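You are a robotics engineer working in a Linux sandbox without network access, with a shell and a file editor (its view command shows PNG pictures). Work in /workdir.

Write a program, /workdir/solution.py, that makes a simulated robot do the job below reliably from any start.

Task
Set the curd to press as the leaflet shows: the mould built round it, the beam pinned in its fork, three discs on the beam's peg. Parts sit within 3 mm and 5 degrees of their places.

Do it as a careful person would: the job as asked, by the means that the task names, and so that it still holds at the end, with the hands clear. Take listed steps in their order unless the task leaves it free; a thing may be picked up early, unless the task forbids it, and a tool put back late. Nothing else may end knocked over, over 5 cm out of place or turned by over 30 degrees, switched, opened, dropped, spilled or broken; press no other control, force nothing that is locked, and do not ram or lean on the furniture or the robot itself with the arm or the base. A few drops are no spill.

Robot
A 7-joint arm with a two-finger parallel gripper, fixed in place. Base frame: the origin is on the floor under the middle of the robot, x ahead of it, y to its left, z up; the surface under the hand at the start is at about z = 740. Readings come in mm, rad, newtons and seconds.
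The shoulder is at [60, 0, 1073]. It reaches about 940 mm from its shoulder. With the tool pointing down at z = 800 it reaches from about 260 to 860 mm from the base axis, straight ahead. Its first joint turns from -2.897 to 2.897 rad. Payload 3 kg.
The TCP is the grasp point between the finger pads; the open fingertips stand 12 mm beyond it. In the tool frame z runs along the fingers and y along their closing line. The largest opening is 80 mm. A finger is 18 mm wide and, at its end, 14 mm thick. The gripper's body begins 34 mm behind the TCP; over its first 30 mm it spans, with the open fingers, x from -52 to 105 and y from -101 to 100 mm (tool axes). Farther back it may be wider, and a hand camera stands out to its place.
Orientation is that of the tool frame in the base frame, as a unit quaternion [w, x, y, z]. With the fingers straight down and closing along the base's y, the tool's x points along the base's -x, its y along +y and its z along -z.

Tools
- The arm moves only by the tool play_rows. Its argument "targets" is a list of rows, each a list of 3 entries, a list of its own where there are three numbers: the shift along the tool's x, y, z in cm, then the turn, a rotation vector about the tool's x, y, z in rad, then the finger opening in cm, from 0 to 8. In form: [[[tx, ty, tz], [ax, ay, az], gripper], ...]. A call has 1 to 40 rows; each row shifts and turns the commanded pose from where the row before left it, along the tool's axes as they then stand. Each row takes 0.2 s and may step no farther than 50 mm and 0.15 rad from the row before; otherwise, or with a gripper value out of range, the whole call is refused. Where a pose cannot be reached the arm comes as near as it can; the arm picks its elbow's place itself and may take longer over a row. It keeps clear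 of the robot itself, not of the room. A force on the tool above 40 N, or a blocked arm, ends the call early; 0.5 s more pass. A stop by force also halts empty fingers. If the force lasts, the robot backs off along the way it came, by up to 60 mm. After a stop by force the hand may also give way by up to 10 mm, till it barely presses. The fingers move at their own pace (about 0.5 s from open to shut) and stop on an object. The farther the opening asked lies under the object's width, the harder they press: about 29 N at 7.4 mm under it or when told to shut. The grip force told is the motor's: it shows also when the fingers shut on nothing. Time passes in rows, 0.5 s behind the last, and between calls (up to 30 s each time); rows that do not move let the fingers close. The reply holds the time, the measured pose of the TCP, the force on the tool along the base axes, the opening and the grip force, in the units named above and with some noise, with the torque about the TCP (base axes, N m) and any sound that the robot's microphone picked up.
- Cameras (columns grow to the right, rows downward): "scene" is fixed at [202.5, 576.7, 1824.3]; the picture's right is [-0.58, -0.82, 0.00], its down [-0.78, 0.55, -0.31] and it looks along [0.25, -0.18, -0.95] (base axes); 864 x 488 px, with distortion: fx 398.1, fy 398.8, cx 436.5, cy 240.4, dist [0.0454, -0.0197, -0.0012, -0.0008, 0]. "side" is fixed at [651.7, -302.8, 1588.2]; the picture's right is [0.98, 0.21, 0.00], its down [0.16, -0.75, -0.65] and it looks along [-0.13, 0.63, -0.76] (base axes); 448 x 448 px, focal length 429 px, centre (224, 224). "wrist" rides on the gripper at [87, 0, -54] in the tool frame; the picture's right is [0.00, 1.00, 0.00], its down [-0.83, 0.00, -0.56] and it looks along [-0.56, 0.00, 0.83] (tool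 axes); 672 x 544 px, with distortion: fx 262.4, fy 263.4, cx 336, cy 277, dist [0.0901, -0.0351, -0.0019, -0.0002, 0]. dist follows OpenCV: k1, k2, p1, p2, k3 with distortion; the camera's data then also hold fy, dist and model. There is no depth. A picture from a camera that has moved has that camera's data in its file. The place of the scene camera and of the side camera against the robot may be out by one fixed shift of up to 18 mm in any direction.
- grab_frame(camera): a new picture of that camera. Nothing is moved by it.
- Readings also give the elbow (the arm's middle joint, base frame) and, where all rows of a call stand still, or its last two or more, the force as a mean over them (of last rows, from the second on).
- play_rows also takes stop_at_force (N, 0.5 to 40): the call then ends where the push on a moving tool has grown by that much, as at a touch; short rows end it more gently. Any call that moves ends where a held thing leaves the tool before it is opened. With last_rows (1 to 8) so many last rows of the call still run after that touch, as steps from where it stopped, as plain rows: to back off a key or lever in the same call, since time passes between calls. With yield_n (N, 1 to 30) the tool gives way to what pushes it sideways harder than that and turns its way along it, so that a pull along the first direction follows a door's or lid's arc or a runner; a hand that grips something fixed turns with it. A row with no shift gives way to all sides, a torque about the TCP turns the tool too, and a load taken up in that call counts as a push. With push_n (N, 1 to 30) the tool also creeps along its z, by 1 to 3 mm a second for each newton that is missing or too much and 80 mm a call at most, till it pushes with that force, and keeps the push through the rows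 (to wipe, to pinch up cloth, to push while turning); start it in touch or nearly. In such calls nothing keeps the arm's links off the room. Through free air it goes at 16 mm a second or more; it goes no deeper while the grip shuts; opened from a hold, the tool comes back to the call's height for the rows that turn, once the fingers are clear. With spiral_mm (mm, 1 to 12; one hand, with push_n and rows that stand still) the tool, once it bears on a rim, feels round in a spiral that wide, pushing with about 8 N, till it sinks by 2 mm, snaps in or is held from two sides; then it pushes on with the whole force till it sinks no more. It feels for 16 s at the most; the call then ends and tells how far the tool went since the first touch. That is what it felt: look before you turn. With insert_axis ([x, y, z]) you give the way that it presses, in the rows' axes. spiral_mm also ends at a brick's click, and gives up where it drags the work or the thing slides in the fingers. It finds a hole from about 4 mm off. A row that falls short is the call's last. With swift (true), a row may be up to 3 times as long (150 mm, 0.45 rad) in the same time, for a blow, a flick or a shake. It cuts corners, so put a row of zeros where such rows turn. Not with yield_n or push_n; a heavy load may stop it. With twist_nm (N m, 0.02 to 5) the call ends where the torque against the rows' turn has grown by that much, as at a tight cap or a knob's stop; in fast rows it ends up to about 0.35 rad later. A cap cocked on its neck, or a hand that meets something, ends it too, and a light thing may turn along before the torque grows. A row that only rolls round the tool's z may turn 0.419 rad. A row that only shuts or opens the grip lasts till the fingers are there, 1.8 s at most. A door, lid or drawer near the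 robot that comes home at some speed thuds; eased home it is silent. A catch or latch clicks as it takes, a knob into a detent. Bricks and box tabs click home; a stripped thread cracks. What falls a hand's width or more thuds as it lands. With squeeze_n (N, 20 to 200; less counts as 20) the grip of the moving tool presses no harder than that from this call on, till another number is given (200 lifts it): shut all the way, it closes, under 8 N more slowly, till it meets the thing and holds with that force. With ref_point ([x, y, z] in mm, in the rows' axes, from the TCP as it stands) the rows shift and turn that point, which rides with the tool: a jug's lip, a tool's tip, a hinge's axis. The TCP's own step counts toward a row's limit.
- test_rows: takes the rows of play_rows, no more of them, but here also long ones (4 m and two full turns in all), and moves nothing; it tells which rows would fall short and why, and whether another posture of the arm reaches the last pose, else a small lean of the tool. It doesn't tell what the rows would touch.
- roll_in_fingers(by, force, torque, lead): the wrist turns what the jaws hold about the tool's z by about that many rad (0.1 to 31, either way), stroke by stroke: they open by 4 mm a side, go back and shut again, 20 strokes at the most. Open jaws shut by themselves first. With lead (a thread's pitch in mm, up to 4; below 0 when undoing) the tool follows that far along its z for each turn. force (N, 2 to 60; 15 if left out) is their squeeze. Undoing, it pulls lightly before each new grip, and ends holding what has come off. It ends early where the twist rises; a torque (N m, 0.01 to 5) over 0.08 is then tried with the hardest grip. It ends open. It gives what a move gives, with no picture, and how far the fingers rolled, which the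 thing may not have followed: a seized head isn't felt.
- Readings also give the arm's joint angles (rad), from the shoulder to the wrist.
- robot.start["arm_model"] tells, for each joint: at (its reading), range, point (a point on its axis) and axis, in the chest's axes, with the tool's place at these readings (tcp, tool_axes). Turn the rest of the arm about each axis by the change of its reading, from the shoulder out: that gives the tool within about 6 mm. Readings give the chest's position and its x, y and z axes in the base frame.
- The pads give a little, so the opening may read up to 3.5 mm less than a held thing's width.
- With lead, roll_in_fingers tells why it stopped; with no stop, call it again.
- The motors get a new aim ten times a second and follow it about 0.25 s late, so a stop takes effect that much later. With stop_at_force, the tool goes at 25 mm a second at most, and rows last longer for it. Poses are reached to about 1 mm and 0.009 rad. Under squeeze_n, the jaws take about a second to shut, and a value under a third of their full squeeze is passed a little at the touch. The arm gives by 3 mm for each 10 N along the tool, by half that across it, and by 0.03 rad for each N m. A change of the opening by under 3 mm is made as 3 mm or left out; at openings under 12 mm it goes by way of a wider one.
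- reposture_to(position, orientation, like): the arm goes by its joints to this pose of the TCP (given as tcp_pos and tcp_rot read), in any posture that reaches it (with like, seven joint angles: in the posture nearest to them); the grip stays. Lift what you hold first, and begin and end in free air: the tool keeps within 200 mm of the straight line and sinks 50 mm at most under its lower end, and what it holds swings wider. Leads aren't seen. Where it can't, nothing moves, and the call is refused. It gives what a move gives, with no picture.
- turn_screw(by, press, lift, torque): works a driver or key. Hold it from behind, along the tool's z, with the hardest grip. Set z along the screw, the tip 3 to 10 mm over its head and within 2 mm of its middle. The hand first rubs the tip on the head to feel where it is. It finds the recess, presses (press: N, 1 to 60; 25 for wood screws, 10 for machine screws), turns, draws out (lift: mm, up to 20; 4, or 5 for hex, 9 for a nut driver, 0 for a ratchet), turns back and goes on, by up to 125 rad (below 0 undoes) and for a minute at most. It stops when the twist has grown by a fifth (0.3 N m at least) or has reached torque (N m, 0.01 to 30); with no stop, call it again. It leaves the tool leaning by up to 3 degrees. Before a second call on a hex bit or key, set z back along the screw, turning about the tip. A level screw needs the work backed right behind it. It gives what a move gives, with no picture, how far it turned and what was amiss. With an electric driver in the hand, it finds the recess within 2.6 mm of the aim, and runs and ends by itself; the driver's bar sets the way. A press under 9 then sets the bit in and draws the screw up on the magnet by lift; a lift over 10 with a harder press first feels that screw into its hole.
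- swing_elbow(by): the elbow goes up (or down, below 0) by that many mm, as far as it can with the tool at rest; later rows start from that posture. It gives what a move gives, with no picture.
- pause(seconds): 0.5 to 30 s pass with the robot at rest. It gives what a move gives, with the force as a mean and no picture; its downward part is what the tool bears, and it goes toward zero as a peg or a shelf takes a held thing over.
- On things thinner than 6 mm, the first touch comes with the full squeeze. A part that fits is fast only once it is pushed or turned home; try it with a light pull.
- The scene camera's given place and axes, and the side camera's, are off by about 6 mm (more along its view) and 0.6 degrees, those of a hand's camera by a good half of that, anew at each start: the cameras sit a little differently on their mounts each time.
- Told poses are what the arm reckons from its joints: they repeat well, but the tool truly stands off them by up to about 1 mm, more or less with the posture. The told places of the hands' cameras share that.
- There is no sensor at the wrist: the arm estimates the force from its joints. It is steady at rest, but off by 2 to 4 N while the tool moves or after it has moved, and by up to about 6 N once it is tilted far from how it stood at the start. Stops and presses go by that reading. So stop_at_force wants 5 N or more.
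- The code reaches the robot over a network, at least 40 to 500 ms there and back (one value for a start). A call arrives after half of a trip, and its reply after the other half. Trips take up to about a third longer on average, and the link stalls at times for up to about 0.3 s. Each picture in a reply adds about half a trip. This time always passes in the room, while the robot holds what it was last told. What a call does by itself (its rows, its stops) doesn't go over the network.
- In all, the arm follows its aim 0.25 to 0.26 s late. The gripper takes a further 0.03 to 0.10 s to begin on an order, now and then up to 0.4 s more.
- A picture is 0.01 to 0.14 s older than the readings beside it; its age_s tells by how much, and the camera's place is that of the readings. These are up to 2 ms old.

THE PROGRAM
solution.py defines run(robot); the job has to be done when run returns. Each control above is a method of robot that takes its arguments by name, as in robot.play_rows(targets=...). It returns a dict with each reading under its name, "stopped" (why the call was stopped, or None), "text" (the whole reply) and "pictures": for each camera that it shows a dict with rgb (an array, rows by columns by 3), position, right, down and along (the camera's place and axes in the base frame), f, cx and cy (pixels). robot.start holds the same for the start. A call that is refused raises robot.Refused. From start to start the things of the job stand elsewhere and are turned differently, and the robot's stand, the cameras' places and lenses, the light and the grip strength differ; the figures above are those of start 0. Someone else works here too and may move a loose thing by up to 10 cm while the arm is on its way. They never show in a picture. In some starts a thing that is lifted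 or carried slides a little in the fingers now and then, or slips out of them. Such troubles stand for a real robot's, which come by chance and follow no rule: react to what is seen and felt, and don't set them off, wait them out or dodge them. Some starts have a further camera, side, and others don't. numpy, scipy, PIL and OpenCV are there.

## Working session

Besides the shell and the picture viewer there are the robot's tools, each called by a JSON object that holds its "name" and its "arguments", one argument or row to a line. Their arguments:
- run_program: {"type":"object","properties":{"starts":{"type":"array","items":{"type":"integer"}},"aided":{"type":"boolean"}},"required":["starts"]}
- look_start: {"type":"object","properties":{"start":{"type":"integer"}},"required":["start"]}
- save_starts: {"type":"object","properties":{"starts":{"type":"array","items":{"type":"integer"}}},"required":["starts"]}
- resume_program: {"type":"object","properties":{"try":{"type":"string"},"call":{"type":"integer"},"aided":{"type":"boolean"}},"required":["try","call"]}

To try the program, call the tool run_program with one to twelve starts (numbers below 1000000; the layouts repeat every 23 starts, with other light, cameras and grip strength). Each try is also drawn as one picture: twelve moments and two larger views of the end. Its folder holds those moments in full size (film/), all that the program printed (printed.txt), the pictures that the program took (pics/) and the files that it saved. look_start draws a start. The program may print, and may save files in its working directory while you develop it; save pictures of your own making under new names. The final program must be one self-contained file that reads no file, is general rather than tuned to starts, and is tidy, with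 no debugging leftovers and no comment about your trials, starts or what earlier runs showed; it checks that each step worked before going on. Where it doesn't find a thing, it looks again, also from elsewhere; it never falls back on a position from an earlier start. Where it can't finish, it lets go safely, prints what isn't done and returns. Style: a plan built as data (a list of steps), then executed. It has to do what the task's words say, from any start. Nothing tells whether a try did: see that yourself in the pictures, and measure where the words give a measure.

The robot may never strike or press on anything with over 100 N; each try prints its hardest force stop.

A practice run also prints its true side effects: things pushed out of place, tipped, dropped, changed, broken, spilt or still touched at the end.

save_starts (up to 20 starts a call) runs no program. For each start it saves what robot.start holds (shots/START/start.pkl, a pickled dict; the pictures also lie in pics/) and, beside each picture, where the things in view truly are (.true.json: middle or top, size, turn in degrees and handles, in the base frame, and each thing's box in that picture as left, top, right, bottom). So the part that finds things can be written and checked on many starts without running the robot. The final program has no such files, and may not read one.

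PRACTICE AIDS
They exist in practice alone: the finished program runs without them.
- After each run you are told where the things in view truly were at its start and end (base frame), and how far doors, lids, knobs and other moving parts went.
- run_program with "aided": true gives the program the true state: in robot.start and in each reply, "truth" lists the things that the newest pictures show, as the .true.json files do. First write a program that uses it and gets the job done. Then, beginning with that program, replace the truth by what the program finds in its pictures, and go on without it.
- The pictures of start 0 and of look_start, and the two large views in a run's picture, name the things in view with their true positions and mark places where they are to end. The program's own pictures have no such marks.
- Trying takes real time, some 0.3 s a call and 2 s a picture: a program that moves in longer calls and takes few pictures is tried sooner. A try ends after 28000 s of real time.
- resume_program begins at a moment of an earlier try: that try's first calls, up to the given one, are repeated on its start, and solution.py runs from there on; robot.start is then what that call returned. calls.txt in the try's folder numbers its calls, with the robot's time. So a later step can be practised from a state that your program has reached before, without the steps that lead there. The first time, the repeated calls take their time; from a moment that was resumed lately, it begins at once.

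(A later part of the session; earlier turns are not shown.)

```bash
cd /workdir; cat src/a_geo.py src/b_parts.py
```

```text
import cv2
import numpy as np
from scipy.spatial.transform import Rotation

# ---------------------------------------------------------------- poses (4 x 4 matrices, mm and rad)


def unit(v):
    v = np.asarray(v, float)
    return v / np.maximum(np.linalg.norm(v, axis=-1, keepdims=True), 1e-12)


def wrap(angle, period=2 * np.pi):
    return (angle + period / 2) % period - period / 2


def frame(pos=(0, 0, 0), rot=(0, 0, 0)):
    """Pose from a position and a rotation vector or matrix."""
    T = np.eye(4)
    rot = np.asarray(rot, float)
    T[:3, :3] = rot if rot.ndim == 2 else cv2.Rodrigues(rot)[0]
    T[:3, 3] = pos
    return T


def flat(x, y, z, yaw=0.0):
    return frame((x, y, z), (0, 0, yaw))


def inv(T):
    return frame(-T[:3, :3].T @ T[:3, 3], T[:3, :3].T)


def apply(T, points):
    return np.asarray(points, float) @ T[:3, :3].T + T[:3, 3]


def rotvec(R):
    return Rotation.from_matrix(R[:3, :3]).as_rotvec()


def yaw_of(T):
    return np.arctan2(T[1, 0] - T[0, 1], T[0, 0] + T[1, 1])


def shifted(T, by):
    return frame(T[:3, 3] + by, T[:3, :3])


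def raised(T, dz):
    return shifted(T, (0, 0, dz))


def nudged(T, step):
    """T moved by step[:3] and turned about its own origin by step[3:], both in the outer axes."""
    return frame(T[:3, 3] + step[:3], frame(rot=step[3:])[:3, :3] @ T[:3, :3])


def offset(T, ref):
    """The step by which ref has to be nudged to become T."""
    return np.r_[T[:3, 3] - ref[:3, 3], rotvec(T[:3, :3] @ ref[:3, :3].T)]


# ---------------------------------------------------------------- shapes


class Round:
    """A cylinder or cone from `foot` along a coordinate axis."""

    def __init__(self, foot, length, radius, top_radius=None, axis=2):
        self.foot, self.length = np.array(foot, float), length
        self.radii = (radius, radius if top_radius is None else top_radius)
        self.axis, self.u, self.v = np.roll(np.eye(3), -axis, 0)

    def depth(self, P):
        """Signed distance, below zero inside."""
        d = P - self.foot
        h = d @ self.axis
        radius = np.interp(h, (0, self.length), self.radii)
        return outside(np.stack([np.hypot(d @ self.u, d @ self.v) - radius,
                                 np.abs(h - self.length / 2) - self.length / 2], -1))

    def rims(self):
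        """Points, tangents and two cross directions of both end circles."""
        for h, radius in zip((0, self.length), self.radii):
            a = np.linspace(0, 2 * np.pi, int(np.clip(round(radius / 2) * 6, 24, 72)), endpoint=False)
            out = np.outer(np.cos(a), self.u) + np.outer(np.sin(a), self.v)
            yield self.foot + h * self.axis + radius * out, np.cross(self.axis, out), out, self.axis + 0 * out

    def outline(self, eye):
        """Points and tangents of the two side lines seen from `eye`."""
        d = eye - self.foot
        radius, slope = self.radii[0], (self.radii[1] - self.radii[0]) / self.length
        ratio = (radius + slope * (d @ self.axis)) / max(np.hypot(d @ self.u, d @ self.v), 1e-6)
        h = np.linspace(0.1, 0.9, int(self.length / 2.5) + 2) * self.length
        for side in (-1, 1) if abs(ratio) < 1 else ():
            a = np.arctan2(d @ self.v, d @ self.u) + side * np.arccos(ratio)
            out = np.cos(a) * self.u + np.sin(a) * self.v
            line = self.axis + slope * out
            yield self.foot + radius * out + np.outer(h, line), unit(line) + 0 * h[:, None]

    def entry(self, eye, rays, shrink):
        """Where each ray enters and leaves, in ray lengths."""
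        e = eye - self.foot
        eu, ev, eh = e @ self.u, e @ self.v, e @ self.axis
        du, dv, dh = rays @ self.u, rays @ self.v, rays @ self.axis + 1e-9
        a, b = du * du + dv * dv + 1e-9, eu * du + ev * dv
        disc = b * b - a * (eu * eu + ev * ev - (min(self.radii) - shrink) ** 2)
        root = np.sqrt(np.maximum(disc, 0))
        h0, h1 = (shrink - eh) / dh, (self.length - shrink - eh) / dh
        return (np.maximum((-b - root) / a, np.minimum(h0, h1)),
                np.where(disc > 0, np.minimum((root - b) / a, np.maximum(h0, h1)), -np.inf))


def outside(q):
    return np.linalg.norm(np.maximum(q, 0), axis=-1) + np.minimum(q.max(-1), 0)


class Shape:
    """Boxes (x0, x1, y0, y1, z0, z1) and rounds, less round holes."""

    def __init__(self, boxes=(), rounds=(), holes=(), spacing=3.0):
        spans = np.sort(np.array(boxes, float).reshape(-1, 3, 2), 2)
        self.lo, self.hi = spans[:, :, 0], spans[:, :, 1]
        self.rounds, self.holes, self.spacing = list(rounds), list(holes), spacing
        lines = list(self.lines())
        P, tangent, u, v = (np.vstack(part) for part in zip(*lines))
        line = np.concatenate([np.full(len(found[0]), i) for i, found in enumerate(lines)])
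        filled = sum(self.depth(P + 0.2 * (a * u + b * v)) < 0 for a in (-1, 1) for b in (-1, 1))
        sharp = filled % 2 == 1
        self.points, self.tangents, self.line = P[sharp], tangent[sharp], line[sharp]
        self.convex = filled[sharp] == 1
        self.bounds = np.array([P.min(0), P.max(0)])
        self.centre = self.bounds.mean(0)
        self.radius = np.linalg.norm(P - self.centre, axis=1).max()

    def lines(self):
        for lo, hi in zip(self.lo, self.hi):
            for k in range(3):
                along, u, v = np.roll(np.eye(3), -k, 0)
                n = max(2, int(round((hi[k] - lo[k]) / self.spacing)))
                steps = (np.arange(n)[:, None] + 0.5) / n * along
                for corner in (0 * u, u, v, u + v):
                    yield lo + (steps + corner) * (hi - lo), along + 0 * steps, u + 0 * steps, v + 0 * steps
        for piece in self.rounds + self.holes:
            yield from piece.rims()

    def depth(self, P, solid=False):
        """Signed distance of points from the surface, below zero inside; `solid` fills the holes."""
        d = np.full(len(P), np.inf)
        if len(self.lo):
            d = outside(np.abs(P[:, None] - (self.lo + self.hi) / 2) - (self.hi - self.lo) / 2).min(1)
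        for piece in self.rounds:
            d = np.minimum(d, piece.depth(P))
        for hole in () if solid else self.holes:
            d = np.maximum(d, -hole.depth(P))
        return d

    def edges(self, eye):
        """Points, tangents, line numbers and convexity of all creases and of the outlines seen from `eye`."""
        parts = [(self.points, self.tangents, self.line, self.convex)]
        for piece in self.rounds:
            for P, tangent in piece.outline(eye):
                parts.append((P, tangent, np.full(len(P), 1000 + len(parts)), np.ones(len(P), bool)))
        return [np.concatenate(part) for part in zip(*parts)]

    def hit(self, eye, rays, shrink=0.0):
        """How many ray lengths from `eye` each ray meets the shape; inf where it misses."""
        first = np.full(len(rays), np.inf)
        aim = self.centre - eye
        near = np.flatnonzero((unit(rays) @ aim) ** 2 > aim @ aim - self.radius ** 2)
        rays, spans = rays[near], []
        for lo, hi in zip(self.lo + shrink, self.hi - shrink):
            a, b = (lo - eye)[:, None] / (rays.T + 1e-9), (hi - eye)[:, None] / (rays.T + 1e-9)
            spans.append((np.minimum(a, b).max(0), np.maximum(a, b).min(0)))
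        spans += [piece.entry(eye, rays, shrink) for piece in self.rounds]
        for enter, leave in spans:
            first[near] = np.minimum(first[near], np.where((enter < leave) & (enter > 0), enter, np.inf))
        return first


# ---------------------------------------------------------------- the kit
# The press's frame has its origin on the table under the middle of the plinth, x from the post toward
# the discs and y away from the beaker. A part's frame is turned as the part lies in the finished press.


def both(box, axis):
    """A box and its mirror image."""
    mirror = list(box)
    mirror[2 * axis], mirror[2 * axis + 1] = -box[2 * axis + 1], -box[2 * axis]
    return [box, tuple(mirror)]


class Kind:
    """A sort of thing. It looks the same after 1 / `symmetry` of a turn (None: any); `patch` has its colour."""

    def __init__(self, name, shape, colour, symmetry=1, patch=None):
        self.name, self.shape, self.colour, self.patch = name, shape, colour, patch or shape
        self.round, self.symmetry = symmetry is None, symmetry or 1
        low, high = self.patch.bounds
        P = np.random.default_rng(0).uniform(low, high, (4000, 3))
        self.core = P[self.patch.depth(P, solid=True) < -1][:150]


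PLINTH_Z, RECESS_Y, RECESS_Z = 56.0, -93.6, 9.0
HINGE = np.array([-160.2, 0, 185.2])
FORK_HALF, FORK_TOP = 20.3, 203.0
GROOVE_X, GROOVE_Z, FLOOR_Z, SLOT_Y = 49.0, 5.5, 12.2, 32.0
CURD_H, LID_H, SPIGOT_H, PEG_H, DISC_H = 44.0, 30.0, 12.5, 42.3, 12.0
BEAM_H, BEAM_HOLE, BEAM_PEG_X, BEAM_PEG_H = 21.8, np.array([-145.0, 0, 11.0]), 140.0, 45.5
PIN_HEAD, PIN_SHANK = 17.0, 45.0
RACK_SLOTS, RACK_FLOOR = (-57, -19, 19, 57), 6.0
CRADLE, REST_HOLE = flat(30, -25, 22), np.array([-25.0, 0, 18.0])

PRESS = Kind("press", Shape(
    [(-189.8, 100, -125, 70, 0, 13.8), (-81.8, 81.8, -61.8, 61.8, 13.8, PLINTH_Z),
     *both((76, 81.8, -61.8, 61.8, PLINTH_Z, 62.4), 0), (-76, 76, 56, 61.8, PLINTH_Z, 62.4),
     *both((20.5, 76, -61.8, -56, PLINTH_Z, 62.4), 0), (-178, -142.3, -FORK_HALF, FORK_HALF, 13.8, 172.5),
     *both((-178, -142.3, 8.7, FORK_HALF, 172.5, FORK_TOP), 1)],
    [Round((x, y, 13.8), 0.6, 3.8) for x in (-178, 90) for y in (-113, 58)],
    [Round((0, RECESS_Y, RECESS_Z), 13.8 - RECESS_Z, 23.7),
     Round(HINGE - (0, FORK_HALF, 0), 2 * FORK_HALF, 4.2, axis=1)], spacing=4.0), "brown")
BEAKER = Kind("beaker", Shape([], [Round((0, 0, 0), 44, 21.8, 26)], [Round((0, 0, 3), 41, 19.8, 23.5)]), "blue", None)
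DRAIN = Kind("drain board", Shape(
    [(-75, 75, -55, 55, 0, GROOVE_Z), (-44.6, 44.6, -49, 49, GROOVE_Z, FLOOR_Z),
     *both((53.4, 69, -49, 49, GROOVE_Z, FLOOR_Z), 0), *both((69, 75, -55, 55, GROOVE_Z, 24.2), 0),
     (-69, 69, 49, 55, GROOVE_Z, 24.2), *both((9, 69, -55, -49, GROOVE_Z, 24.2), 0),
     (-9, 9, -55, -49, GROOVE_Z, FLOOR_Z), (-9, 9, -77.8, -55, 4, 10.4),
     *both((9, 13, -77.8, -55, 4, 18.3), 0)]), "pine")
SHORT = Kind("short board", Shape(
    [(-45, 45, -4, 4, 0, 35.8), (-27.45, 27.45, -4, 4, 35.8, 66.2), *both((36.55, 45, -4, 4, 35.8, 66.2), 0)],
    spacing=2.0), "brown", 2)
LONG = Kind("long board", Shape(
    [(-63, 63, -4, 4, 30, 59.3), (-44.5, 44.5, -4, 4, 0, 30), *both((53.5, 63, -4, 4, 0, 30), 0)],
    spacing=2.0), "pine", 2)
CURD = Kind("curd", Shape([(-41.5, 41.5, -24.5, 24.5, 0, 41.5)]), "cloth", 2)
LID = Kind("pressing board", Shape([(-44, 44, -27, 27, 0, 12)], [Round((0, 0, 12), LID_H - 12, 14)],
                                   [Round((0, 0, 16), LID_H - 16, 7.2)]), "pine", 2)
PEG = Kind("pressing peg", Shape([], [Round((0, 0, 0), SPIGOT_H, 5.8),
                                      Round((0, 0, SPIGOT_H), PEG_H - SPIGOT_H, 10.8)]), "brown", None)
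BEAM = Kind("beam", Shape([(-160, 160, -8, 8, 0, BEAM_H)],
                          [Round((BEAM_PEG_X, 0, BEAM_H), BEAM_PEG_H - 4, 5),
                           Round((BEAM_PEG_X, 0, BEAM_H + BEAM_PEG_H - 4), 4, 4.9, 3.6)],
                          [Round(BEAM_HOLE - (0, 8, 0), 16, 4.3, axis=1)]), "pine")
PIN = Kind("hinge pin", Shape([], [Round((0, -PIN_HEAD, 0), PIN_HEAD, 9.4, axis=1),
                                   Round((0, 0, 0), PIN_SHANK - 3, 3.8, axis=1),
                                   Round((0, PIN_SHANK - 3, 0), 3, 3.7, 2.2, axis=1)]), "red",
           patch=Shape([], [Round((0, -PIN_HEAD, 0), PIN_HEAD, 9.4, axis=1)]))
DISC = Kind("disc", Shape([], [Round((0, 0, 0), DISC_H, 25.9)], [Round((0, 0, 0), DISC_H, 6)]), "iron", None)
RACK = Kind("board rack", Shape(
    [(-72, 72, -71.4, 71.4, 0, RACK_FLOOR), *both((64.3, 72, -71.4, 71.4, RACK_FLOOR, 19.3), 0),
     (-64.3, 64.3, -14.1, 14.1, RACK_FLOOR, 19.3), *both((-64.3, 64.3, 23.9, 52.1, RACK_FLOOR, 19.3), 1),
     *both((-64.3, 64.3, 61.9, 71.4, RACK_FLOOR, 19.3), 1)], spacing=4.0), "wood", 2)
REST = Kind("pin rest", Shape(
    [(-50, 50, -22, 22, 0, 17.8), (21.2, 25.1, -22, 22, 17.8, 23.7), (34.9, 38.8, -22, 22, 17.8, 23.7),
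     (25.3, 34.7, -43.7, -22, 0, 12.7)], [], [Round(REST_HOLE - (0, 0, 13), 12.8, 8)]), "brown")
LEAFLET = Kind("leaflet", Shape([(-211, 211, 0, 3, 0, 300)], spacing=10.0), "paper")
LEAFLET_LEAN = frame((0, 0, 3), (-0.52, 0, 0))


class Body:
    """A thing in the room with its believed pose."""

    def __init__(self, kind, pose):
        self.kind, self.shape, self.pose = kind, kind.shape, pose
        self.fitted = False

    def __iter__(self):
        return iter((self.shape, self.pose))

    @property
    def middle(self):
        return apply(self.pose, self.shape.centre)
```

```bash
cd /workdir; cat src/c_view.py src/d_find.py
```

```text
# ---------------------------------------------------------------- pictures and model fits

CAMERA = frame((87, 0, -54), Rotation.from_matrix(
    [[0, -0.8267, -0.5627], [1, 0, 0], [0, -0.5627, 0.8267]]).as_matrix())
FINGER = Shape([(-9.5, 9.5, 0, 14.5, -8, 12), (-10.5, 10.5, 1, 20, -20, -8), (-11.5, 11.5, 1, 27, -35, -20)],
               spacing=4.0)
FINGER_MASK = Shape([(-10.7, 10.7, -1.5, 15.5, -10, 12.8), (-12, 12, 0, 22, -24, -6), (-13.5, 13.5, 0, 31, -40, -19)])
PALM = Shape([(-18.5, 18.5, -102, 102, -100, -34), (-52, -18.5, -45, 45, -100, -43), (18.5, 108, -20, 20, -100, -45)],
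             spacing=7.0)
PALM_MASK = Shape([(-19, 19.5, -103, 103, -100, -33)])
HALF_TURN = flat(0, 0, 0, np.pi)
EDGE_FLOOR = 0.02

# Each colour as ranges of warmth (log red over blue), greenness and log brightness, relative to the table's.
ANY = (-9, 9)
COLOURS = {
    "table": ((-0.2, 0.16), (-0.06, 0.06), ANY),
    "blue": ((-9, -0.22), ANY, ANY),
    "wood": ((0.48, 9), (-0.15, 0.115), ANY),
    "pine": ((0.56, 9), (0.022, 0.115), ANY),
    "brown": ((0.42, 9), (-0.15, 0.02), (-9, 0.1)),
    "cloth": ((0.3, 0.62), (0.022, 0.1), (-0.75, 9)),
    "iron": ((0.15, 0.42), (-0.045, 0.03), (-9, -0.22)),
    "red": ((0.5, 9), (-9, -0.19), ANY),
    "paper": ((0.2, 0.55), (-0.04, 0.04), (-0.3, 9)),
}
COLOUR_BLUR = (0.08, 0.02, 0.15)


def hand_bodies(tool, width, palm=PALM, finger=FINGER):
    return [(palm, tool)] + [(finger, tool @ side @ flat(0, width / 2, 0)) for side in (np.eye(4), HALF_TURN)]


def table_colour(views):
    """Log colour of the table: the bluest large area of the pictures."""
    logs = np.log(np.vstack([view.rgb[::6, ::6].reshape(-1, 3) for view in views]) + 8)
    blueness = logs[:, 2] - logs[:, 0]
    return np.median(logs[np.abs(blueness - np.percentile(blueness, 90)) < 0.08], axis=0)


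class View:
    """One picture with its camera. `mount` is the camera's true pose in the frame it is told to have."""

    def __init__(self, picture, width=None, mount=None, table=None):
        self.rgb = cv2.GaussianBlur(np.asarray(picture["rgb"], np.float32), (0, 0), 0.6)
        axes = np.array([picture[k] for k in ("right", "down", "along")], float).T
        self.told = frame(picture["position"], Rotation.from_matrix(axes).as_matrix())
        self.focal = np.array([picture["f"], picture.get("fy", picture["f"])], float)
        self.middle = np.array([picture["cx"], picture["cy"]], float) - 0.5
        self.dist = np.array(picture.get("dist", np.zeros(5)), float)
        self.size = np.array(self.rgb.shape[1::-1])
        self.width, self.tool = width, self.told @ inv(CAMERA)
        self.hand = [] if width is None else hand_bodies(self.tool, width, PALM_MASK, FINGER_MASK)
        self.table, self.maps = table, {}
        self.set_mount(np.eye(4) if mount is None else mount)

    def set_mount(self, mount):
        self.pose = self.told @ mount
        self.eye = self.pose[:3, 3]

    def project(self, P):
        """Pixels of points; points behind or far beside the camera land far outside the picture."""
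        local = (P - self.eye) @ self.pose[:3, :3]
        xy = local[..., :2] / np.maximum(local[..., 2:], 1e-3)
        x, y = xy[..., 0], xy[..., 1]
        r2 = np.minimum(x * x + y * y, 3.0)
        k1, k2, p1, p2, k3 = self.dist
        gain = 1 + r2 * (k1 + r2 * (k2 + r2 * k3))
        x, y = np.clip(x, -9, 9), np.clip(y, -9, 9)
        bent = np.stack([x * gain + 2 * p1 * x * y + p2 * (r2 + 2 * x * x),
                         y * gain + 2 * p2 * x * y + p1 * (r2 + 2 * y * y)], -1)
        return bent * self.focal + self.middle

    def rays(self, pixels):
        norm = (np.asarray(pixels, float).reshape(-1, 1, 2) - self.middle) / self.focal
        xy = cv2.undistortPoints(norm, np.eye(3), self.dist).reshape(-1, 2)
        return np.c_[xy, np.ones(len(xy))] @ self.pose[:3, :3].T

    def inside(self, pixels, margin=4):
        return ((pixels > margin) & (pixels < self.size - 1 - margin)).all(-1)

    def sample(self, pixels, image=None):
        """Interpolated values at an array of pixels."""
        image = self.rgb if image is None else image
        count = pixels[..., 0].size
        grid = np.zeros((-(-max(count, 1) // 1024) * 1024, 2), np.float32)
        grid[:count] = pixels.reshape(-1, 2)
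        values = cv2.remap(image, grid.reshape(-1, 1024, 2), None, cv2.INTER_LINEAR, borderMode=cv2.BORDER_REPLICATE)
        return values.reshape(len(grid), -1)[:count].reshape(pixels.shape[:-1] + image.shape[2:])

    def colour(self, name):
        """How well each pixel has the named colour, from 0 to 1."""
        if name not in self.maps:
            red, green, blue = cv2.split(np.log(cv2.GaussianBlur(self.rgb, (0, 0), 0.8) + 8) - np.float32(self.table))
            fit = np.ones_like(red)
            features = (red - blue, green - (red + blue) / 2, (red + green + blue) / 3)
            for value, (low, high), blur in zip(features, COLOURS[name], COLOUR_BLUR):
                fit *= np.clip(np.minimum(value - low, high - value) / blur + 0.5, 0, 1)
            self.maps[name] = fit
        return self.maps[name]

    def cover(self, bodies):
        """Mask of the pixels that the bodies or the hand cover."""
        grid = np.mgrid[1:self.size[0]:3, 1:self.size[1]:3].T
        rays, covered = self.rays(grid), np.zeros(grid[..., 0].size, bool)
        for shape, T in list(bodies) + self.hand:
            covered |= np.isfinite(shape.hit(apply(inv(T), self.eye), rays @ T[:3, :3], -1.5))
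        return cv2.resize(np.float32(covered).reshape(grid.shape[:2]), None, fx=3, fy=3)

    def sees(self, P, bodies):
        """Which points lie in the picture with none of the bodies, nor the hand, before them."""
        free = self.inside(self.project(P))
        for shape, T in list(bodies) + self.hand:
            ahead = np.flatnonzero(free)
            back = inv(T)
            free[ahead] = shape.hit(apply(back, self.eye), (P[ahead] - self.eye) @ T[:3, :3], 0.25) > 1
        return free

    def normals(self, P, tangents):
        """Pixels of edge points and the unit normals of the edges there."""
        pixels = self.project(P)
        along = unit(self.project(P + 0.1 * tangents) - pixels)
        return pixels, np.stack([-along[..., 1], along[..., 0]], -1)

    def contrast(self, pixels, normals, line, reach):
        """Edge strength across each point at half-pixel steps, pooled with its neighbours on the line."""
        steps = np.arange(-2 * reach - 2, 2 * reach + 3) / 2
        across = pixels[:, None] + steps[:, None] * normals[:, None]
        along = (normals[:, ::-1] * (1, -1))[:, None]
        profile = sum(self.sample(across + k * along) for k in (-1.2, 0, 1.2)) / 3
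        slope = profile[:, 2:] - profile[:, :-2]
        pooled, count = slope.copy(), np.ones(len(slope))
        joined = np.flatnonzero((line[1:] == line[:-1]) & (np.linalg.norm(np.diff(pixels, axis=0), axis=1) < 16))
        for a, b in ((joined, joined + 1), (joined + 1, joined)):
            pooled[a] += slope[b]
            count[a] += 1
        level = profile.mean((1, 2)) + 40
        return steps[1:-1], np.linalg.norm(pooled, axis=2) / (count * level)[:, None]

    def find_edges(self, pixels, normals, line, reach):
        """Offset (px) to the most likely picture edge along each normal, and a weight for it."""
        steps, strength = self.contrast(pixels, normals, line, reach)
        left, mid, right = strength[:, :-2], strength[:, 1:-1], strength[:, 2:]
        trust = np.clip(mid / EDGE_FLOOR - 1, 0, None)
        trust = np.where((mid >= left) & (mid > right), trust / (trust + 2), 0)
        best = (trust * np.exp(-0.5 * (steps[1:-1] / (0.6 * reach)) ** 2)).argmax(1)
        a, b, c, trust = (values[np.arange(len(best)), best] for values in (left, mid, right, trust))
        return steps[1:-1][best] + np.clip(0.25 * (a - c) / np.minimum(a - 2 * b + c, -1e-9), -0.25, 0.25), trust


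ON_TABLE = (20, 20, 0.7, 0.002, 0.002, 0.3)


def visible_edges(view, shape, pose, others):
    """The shape's edge points (in its own frame) that the view shows, with tangents, lines and weights."""
    P, tangents, line, convex = shape.edges(apply(inv(pose), view.eye))
    world = apply(pose, P)
    seen = view.sees(world, [(shape, pose), *others])
    seen &= np.abs((unit(world - view.eye) * (tangents @ pose[:3, :3].T)).sum(1)) < 0.97
    return P[seen], tangents[seen], line[seen], np.where(convex[seen], 1.0, 0.25)


def edge_terms(view, pose, edges, reach):
    """Places of the edge points, their misfits (px), weights, and the misfits' change per mm of shift."""
    P, tangents, line, weight = edges
    P = apply(pose, P)
    pixels, normals = view.normals(P, tangents @ pose[:3, :3].T)
    misfit, trust = view.find_edges(pixels, normals, line, reach)
    slope = ((view.project(P[:, None] + 0.05 * np.eye(3)) - pixels[:, None]) * normals[:, None]).sum(2) / 0.05
    return P, misfit, weight * trust / (1 + (misfit / (0.45 * reach)) ** 2) ** 2, slope


def refine(shape, start, views, others, spread=ON_TABLE, reaches=(6, 4, 3, 2, 2), axes=None, prior=None):
    """Fit a shape's edges to the pictures. `spread` is how far the pose may be from the prior, along `axes`."""
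    turn = np.kron(np.eye(2), np.eye(3) if axes is None else axes[:3, :3])
    stiffness = turn @ np.diag(1 / np.square(spread)) @ turn.T
    pose, prior, edges = start, start if prior is None else prior, []
    for i, reach in enumerate(reaches):
        if i in (0, len(reaches) - 2):
            edges = [visible_edges(view, shape, pose, others) for view in views]
        H, g = stiffness.copy(), -stiffness @ offset(pose, prior)
        for view, seen in zip(views, edges):
            if len(seen[0]) > 3:
                P, misfit, weight, slope = edge_terms(view, pose, seen, reach)
                J = np.c_[slope, np.cross(P - pose[:3, 3], slope)]
                H += J.T @ (J * weight[:, None])
                g += J.T @ (weight * misfit)
        pose = nudged(pose, np.linalg.solve(H, g))
    return pose


def support(shape, pose, views, others, slack=1.0):
    """The share of the shape's visible edges that the pictures confirm, and how many points were visible."""
    found = total = 0.0
    for view in views:
        P, tangents, line, weight = visible_edges(view, shape, pose, others)
        if len(P) > 3:
            pixels, normals = view.normals(apply(pose, P), tangents @ pose[:3, :3].T)
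            misfit, trust = view.find_edges(pixels, normals, line, int(slack) + 1)
            found += (weight * np.minimum(2 * trust, 1) * (np.abs(misfit) < slack)).sum()
            total += weight.sum()
    return found / max(total, 1), total


def colour_share(kind, pose, views, others):
    """The share of a thing's visible surface that has its colour, and how many points were visible."""
    shares = []
    for view in views:
        eye, rays = apply(inv(pose), view.eye), kind.core - apply(inv(pose), view.eye)
        surface = apply(pose, eye + rays * np.minimum(kind.patch.hit(eye, rays), 1)[:, None])
        surface = surface[view.sees(surface, [(kind.shape, pose), *others])]
        shares.extend(view.sample(view.project(surface), view.colour(kind.colour)))
    return (np.mean(shares) if shares else 0.0), len(shares)


def calibrate(shape, pose, views, others, mount):
    """Fit a fixed shape's pose together with the way the hand camera sits on its mount."""
    stiffness = np.diag(1 / np.square((20, 20, 3, 0.002, 0.002, 0.3, 4, 4, 4, 0.01, 0.01, 0.01)))
    prior = pose
    for reach in (8, 7, 6, 5, 4, 3, 3, 2, 2, 2):
        H, g = stiffness.copy(), -stiffness @ np.r_[offset(pose, prior), offset(mount, np.eye(4))]
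        for view in views:
            view.set_mount(mount)
            seen = visible_edges(view, shape, pose, others)
            if len(seen[0]) > 3:
                P, misfit, weight, slope = edge_terms(view, pose, seen, reach)
                local = slope @ view.pose[:3, :3]
                J = np.c_[slope, np.cross(P - pose[:3, 3], slope), -local, -np.cross(apply(inv(view.pose), P), local)]
                H += 0.2 * J.T @ (J * weight[:, None])
                g += 0.2 * J.T @ (weight * misfit)
        step = np.linalg.solve(H, g)
        pose, mount = nudged(pose, step[:6]), mount @ frame(step[6:9], step[9:])
    for view in views:
        view.set_mount(mount)
    return pose, mount


# ---------------------------------------------------------------- finding things

TABLE_Z = 740.0
CELL = 2.5
UPRIGHT = np.eye(4)


class Search:
    """Looks for things in a set of views, inside a rectangle (x0, y0, x1, y1) of the table."""

    def __init__(self, views, area, known):
        self.views, self.known = views, []
        self.grid = np.stack(np.meshgrid(np.arange(area[0], area[2], CELL), np.arange(area[1], area[3], CELL)), -1)
        self.covers = [view.cover([]) for view in views]
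        for body in known:
            self.add(body)

    def add(self, body):
        """Take a thing as known, so that its pixels count for nothing else."""
        self.known.append(body)
        self.covers = [np.maximum(cover, view.cover([body])) for view, cover in zip(self.views, self.covers)]

    def plan_view(self, colour, heights):
        """Map of the columns that show the colour at all of the heights."""
        total, count = np.zeros(self.grid.shape[:2], np.float32), np.full(self.grid.shape[:2], 0.05, np.float32)
        coarse = np.float32(self.grid[::4, ::4])
        place = np.float32(np.stack(np.meshgrid(*[np.arange(n) / 4 for n in self.grid.shape[1::-1]]), -1))
        for view, cover in zip(self.views, self.covers):
            fit, free = 1.0, 1.0
            for z in heights:
                pixels = np.float32(view.project(np.dstack([coarse, np.full(coarse.shape[:2], z)])))
                pixels = cv2.remap(pixels, place, None, cv2.INTER_LINEAR, borderMode=cv2.BORDER_REPLICATE)
                fit = np.minimum(fit, cv2.remap(view.colour(colour), pixels, None, cv2.INTER_LINEAR))
                free = np.minimum(free, 1 - cv2.remap(cover, pixels, None, cv2.INTER_LINEAR, borderValue=1))
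            total += fit * free
            count += free
        return total / count

    def peaks(self, plan, weigh, radius, turns, number):
        """Best (score, x, y, yaw) of a template on the map; `weigh` gives it for points in its own frame."""
        half = int(radius / CELL) + 1
        cells = np.stack(np.meshgrid(*[np.arange(-half, half + 1) * CELL] * 2), -1)
        scores = np.array([cv2.filter2D(plan, -1, np.float32(weigh(cells @ flat(0, 0, 0, yaw)[:2, :2])),
                                        borderType=cv2.BORDER_CONSTANT) for yaw in turns])
        best, found = scores.max(0), []
        for _ in range(number):
            row, col = np.unravel_index(best.argmax(), best.shape)
            if best[row, col] < 0.25:
                break
            around = np.s_[max(row - 3, 0):row + 4, max(col - 3, 0):col + 4]
            local = scores[(slice(None),) + around].reshape(len(turns), -1)
            found.append([(top, *self.grid[around].reshape(-1, 2)[cell], yaw)
                          for top, cell, yaw in zip(local.max(1), local.argmax(1), turns)
                          if top > best[row, col] - 0.06])
            best[np.linalg.norm(self.grid - self.grid[row, col], axis=2) < 0.6 * radius] = 0
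        return found

    def guesses(self, kind, lie, level, number):
        """For each likely place, the poses in which the kind, lying as `lie` on `level`, fits the colours."""
        corners = apply(lie, kind.patch.points)
        middle = (corners.min(0) + corners.max(0))[:2] / 2
        radius = np.linalg.norm(corners[:, :2] - middle, axis=1).max() + 14
        steps = np.arange(-radius, radius, 1.5)
        cells = np.stack(np.meshgrid(steps, steps), -1).reshape(-1, 2) + middle
        heights = np.linspace(corners[:, 2].min() + 1, corners[:, 2].max() - 1, 24 if radius > 100 else 10)
        slices = np.array([kind.patch.depth(apply(inv(lie), np.c_[cells, np.full(len(cells), z)]), solid=True) < 0
                           for z in heights])
        wide = slices.sum(1) > 0.6 * slices.sum(1).max()
        print_ = np.uint8(slices[wide].any(0)).reshape(len(steps), -1)
        away = cv2.distanceTransform(1 - print_, cv2.DIST_L2, 3) * 1.5

        def weigh(P):
            gap = cv2.remap(away, np.float32((P + radius) / 1.5), None, cv2.INTER_LINEAR, borderValue=99)
            inner, halo = gap < 0.5, (gap > 3) & (gap < 11)
            return inner / inner.sum() - 0.8 * halo / halo.sum()

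        upright = abs(lie[2, 2]) > 0.99
        span = 2 * np.pi / (kind.symmetry if upright else 1)
        turns = [0.0] if kind.round and upright else np.linspace(0, span, int(span / min(8 / radius, 0.2)), False)
        plan = self.plan_view(kind.colour, level + heights[wide][[0, -1]])
        return [[flat(x, y, level, yaw) @ shifted(lie, (*-middle, 0)) for _, x, y, yaw in place]
                for place in self.peaks(plan, weigh, radius, turns, number)]

    def best_views(self, point, number=3):
        """The views that show the point most nearly and squarely."""
        shown = [view for view in self.views if view.inside(view.project(point), 15)]
        return sorted(shown, key=lambda view: np.linalg.norm(view.eye - point))[:number]

    def confirm(self, kind, poses, spread=ON_TABLE):
        """Refine the most promising of the poses: (score from 0 to 1, pose)."""
        views = self.best_views(apply(poses[0], kind.shape.centre))
        if len(poses) > 3:
            poses = sorted(poses, key=lambda T: -support(kind.shape, T, views[:2], self.known, 2.5)[0])[:3]
        poses = [refine(kind.shape, T, views, self.known, spread) for T in poses]
        return max(((evidence(kind, T, views, self.known), T) for T in poses), key=lambda pair: pair[0])

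    def candidates(self, kind, lies=(UPRIGHT,), level=TABLE_Z, number=2):
        """All (score, pose) worth a look, the best first."""
        found = [self.confirm(kind, poses) for lie in lies for poses in self.guesses(kind, lie, level, number)]
        return sorted(found, key=lambda pair: -pair[0])

    def leaflet(self):
        """The leaflet by its lower edge: paper behind a straight line, table before it and at its ends."""
        def weigh(P):
            x, y = np.abs(P[..., 0]), P[..., 1]
            inner, front = (x < 205) & (y > 4) & (y < 22), (x < 205) & (y < -6) & (y > -24)
            ends = (x > 225) & (x < 260) & (y > 0) & (y < 16)
            return inner / inner.sum() - 0.5 * front / front.sum() - 0.6 * ends / ends.sum()

        plan = self.plan_view("paper", [TABLE_Z + 3])
        places = self.peaks(plan, weigh, 262, np.linspace(0, 2 * np.pi, 120, False), 4)
        found = [self.confirm(LEAFLET, [flat(x, y, TABLE_Z, yaw) @ LEAFLET_LEAN for _, x, y, yaw in place],
                              (30, 30, 3, 0.02, 0.02, 0.3)) for place in places]
        return sorted(found, key=lambda pair: -pair[0])


def evidence(kind, pose, views, others):
    """From 0 to 1: how well edges and colour in the views agree with the thing lying at this pose."""
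    edges, count = support(kind.shape, pose, views, others, 2.5 if kind is CURD else 1.0)
    return edges * colour_share(kind, pose, views, others)[0] * min(count / 20, 1)
```

```bash
cd /workdir; cat dev.py t_find.py tr.py base.py mont.py collect.py
```

```text
import sys,pickle,glob,json,time,os
for f in sorted(glob.glob('/workdir/src/[a-g]_*.py')): exec(compile(open(f).read(),f,'exec'))
from mont import tile
from tr import truth
rad,deg=np.radians,np.degrees
np.set_printoptions(suppress=True,linewidth=170)
def survey_views(s): return [View(pickle.load(open(f,'rb'))['pictures']['wrist'],80) for f in sorted(glob.glob(f'/workdir/runs/010_start{s}/snap*.pkl'))]
KN={'whey beaker':(BEAKER,0,0),'drain board':(DRAIN,0,11.4),'short mould board':(SHORT,0,0),'long mould board':(LONG,0,0),'curd bundle':(CURD,0,0),'pressing board':(LID,0,0),'pressing peg':(PEG,0,0),'press beam':(BEAM,0,0),'hinge pin':(PIN,0,-14),'iron disc':(DISC,0,0)}
def true_bodies(T):
    B=[]
    for t in T:
        if t['name'] in KN:
            k,dx,dy=KN[t['name']]; B.append(Body(k,flat(*t['centre'][:2],762 if k is PIN else t['foot_top_z'][0],rad(t['yaw']))@flat(dx,dy,0)))
    bs=[b for b in B if b.kind in(SHORT,LONG)]; B.append(Body(RACK,flat(*np.mean([b.pose[:2,3] for b in bs],0),740,yaw_of(bs[0].pose))))
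    B.append(Body(REST,[b for b in B if b.kind is PIN][0].pose@inv(CRADLE)))
    return B
def draw(v,bodies,k=2,only=None,gamma=.75):
    im=cv2.resize((255*(v.rgb[:,:,::-1]/255)**gamma).astype(np.uint8),None,fx=k,fy=k,interpolation=cv2.INTER_CUBIC)
    for sh,T in (bodies if only is None else only):
        P,t,l=sh.edges(apply(inv(T),v.eye))[:3]; P=apply(T,P); ok=v.sees(P,bodies)
        for u in v.project(P[ok]): cv2.circle(im,tuple(np.round(((u+.5)*k-.5)*16).astype(int)),12,(0,255,0),-1,cv2.LINE_AA,4)
    return im
from dev import *
ims=[]
for s in map(int,sys.argv[1:]):
    t0=time.time(); V=survey_views(s); tab=table_colour(V)
    for v in V: v.table=tab
    TB=true_bodies(truth(s)); S=Search(V,(-120,-450,1050,1000),[]); out=[]
    c=S.candidates(PRESS); P,M=calibrate(PRESS.shape,c[0][1],V,[],np.eye(4)); S.add(Body(PRESS,P))
    out.append('press %s ->%.2f'%(np.round([x[0] for x in c],2),evidence(PRESS,P,V,[]))); 
    c=S.leaflet(); out.append('leaf %s %s'%(np.round([x[0] for x in c],2),offset(inv(flat(*c[0][1][:2,3],740,yaw_of(c[0][1])))@c[0][1],np.eye(4))[2:4].round(3))); S.add(Body(LEAFLET,c[0][1]))
    for k,n in ((DRAIN,1),(BEAM,1),(RACK,1),(REST,1),(LID,1),(CURD,1),(BEAKER,1),(DISC,3),(PEG,1)):
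        c=S.candidates(k,number=n+1); e=[]
        for sc,T in c[:n]:
            S.add(Body(k,T)); tb=min((b for b in TB if b.kind is k),key=lambda b:np.linalg.norm(b.pose[:3,3]-T[:3,3]))
            e.append('%.1f'%np.linalg.norm((tb.pose-T)[:2,3])+('' if k.round else '/%.0f'%deg(wrap(yaw_of(T)-yaw_of(tb.pose),2*np.pi/k.symmetry))))
        out.append('%s %s e%s'%(k.name[-5:],np.round([x[0] for x in c],2),','.join(e)))
    print(s,'%.0fs'%(time.time()-t0),' | '.join(out)); ims.append(cv2.resize(draw(V[2],S.known),(672,544),interpolation=cv2.INTER_AREA))
cv2.imwrite('v/a.png',tile(ims[:4],2))
import json,glob,numpy as np
def truth(s):
    out=[]
    for f in sorted(glob.glob(f'/workdir/shots/{s}/pics/*.true.json')):
        for t in json.load(open(f))['things']:
            if not any(t['name']==o['name'] and t['centre']==o['centre'] for o in out): out.append(t)
    return out
if __name__=='__main__':
    names={}
    for s in range(23):
        T=truth(s)
        for t in T: names.setdefault(t['name'],set()).add((tuple(t['size']),tuple(t['foot_top_z']),t['tilt']))
        print(s,len(T),' '.join('%s(%d,%d,%d)'%(''.join(w[:2] for w in t['name'].split()),*t['centre'][:2],t['yaw']) for t in T if t['name'] in('drain board','press beam','hinge pin','long mould board')), 'rmax %d rmin %d'%(max(np.hypot(*t['centre'][:2]) for t in T),min(np.hypot(*t['centre'][:2]) for t in T)))
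    for k,v in names.items(): print(k,v)
import numpy as np, cv2, pickle, json
from scipy.spatial.transform import Rotation as Rot
def unit(v): v=np.asarray(v,float); return v/np.linalg.norm(v)
def pose(r):
    w,x,y,z=r['tcp_rot']; return np.array(r['tcp_pos'],float),Rot.from_quat([x,y,z,w]).as_matrix()
def Rz(a): return Rot.from_rotvec([0,0,a]).as_matrix()
DOWN=np.diag([-1.,1,-1])
def down(yaw,pitch=0.): return Rz(yaw)@DOWN@Rot.from_rotvec([0,pitch,0]).as_matrix()
CP=np.array([87,0,-54.]); CR=np.array([[0,1,0],[-.8267,0,-.5627],[-.5627,0,.8267]]).T
def split(p,R):
    x,y,z,w=Rot.from_matrix(R@DOWN).as_quat(); yaw=2*np.arctan2(z,w); mid=np.arctan2(p[1],p[0]-60)+.785
    yaw=mid+(yaw-mid+np.pi)%(2*np.pi)-np.pi
    return yaw,Rot.from_matrix(Rz(-yaw)@R@DOWN).as_rotvec()
class Arm:
    def __init__(s,robot):
        s.robot=robot; s.r=robot.start; s.p,s.R=pose(s.r); s.g=80.; s.n=0
    def rows(s,p,R,step=40,astep=.12):
        y0,t0=split(s.p,s.R); y1,t1=split(p,R); d=p-s.p
        n=int(max(1,np.ceil(np.linalg.norm(d)/step),np.ceil((abs(y1-y0)+np.linalg.norm(t1-t0))/astep)))
        out=[];Rc=s.R
        for i in range(1,n+1):
            Rn=Rz(y0+(y1-y0)*i/n)@Rot.from_rotvec(t0+(t1-t0)*i/n).as_matrix()@DOWN
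            out.append([(Rc.T@d/n/10).tolist(),Rot.from_matrix(Rc.T@Rn).as_rotvec().tolist(),s.g/10]); Rc=Rn
        return out
    def go(s,p,R=None,step=40,**kw):
        p=np.array(p,float); R=s.R if R is None else R
        rows=s.rows(p,R,step)
        while rows:
            s.r=s.robot.play_rows(targets=rows[:40],**kw); rows=rows[40:]
        s.p,s.R=pose(s.r)
        if np.linalg.norm(s.p-p)>3 or s.r['stopped']: print('go',p.round(1),'err',(s.p-p).round(1),np.round(Rot.from_matrix(R.T@s.R).as_rotvec(),3),s.r['stopped'],s.r['force'],list(s.r['pictures']),s.r['t'])
        return s.r
    def cam(s,c,target,heading):
        a=unit(np.array(target,float)-c); r=np.array([-np.sin(heading),np.cos(heading),0]); r=unit(r-a*(r@a)); d=np.cross(a,r)
        R=np.array([r,d,a]).T@CR.T; u,_,vt=np.linalg.svd(R); R=u@vt
        s.go(np.array(c)-R@CP,R)
    def snap(s,cam='wrist',tag=''):
        r=s.robot.grab_frame(camera=cam); 
        pickle.dump(r,open('snap%03d%s.pkl'%(s.n,tag),'wb')); s.n+=1
        return r
import pickle,cv2,numpy as np,glob,sys
def snap(run,i): return pickle.load(open(glob.glob(f'/workdir/runs/{run}*/snap{i:03d}*.pkl')[0],'rb'))['pictures']['wrist']
def tile(ims,n):
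    ims=list(ims)
    while len(ims)%n: ims.append(ims[0]*0)
    return np.vstack([np.hstack(ims[i:i+n]) for i in range(0,len(ims),n)])
if __name__=='__main__':
    ims=[]
    for i in map(int,sys.argv[2:]):
        im=(255*(snap(sys.argv[1],i)['rgb'][:440,36:636,::-1]/255.)**.8).astype(np.uint8).copy(); cv2.putText(im,str(i),(5,25),0,.8,(0,0,255),2); ims.append(im)
    cv2.imwrite('v/a.png',tile(ims,3))
def run(robot):
    A=Arm(robot)
    A.go([A.p[0],A.p[1],max(A.p[2],1090)])
    for az in (-25,5,35,65,95):
        a=np.radians(az); c=np.array([60+570*np.cos(a),570*np.sin(a),1140])
        A.cam(c,c-[0,0,400],a); A.snap()
```

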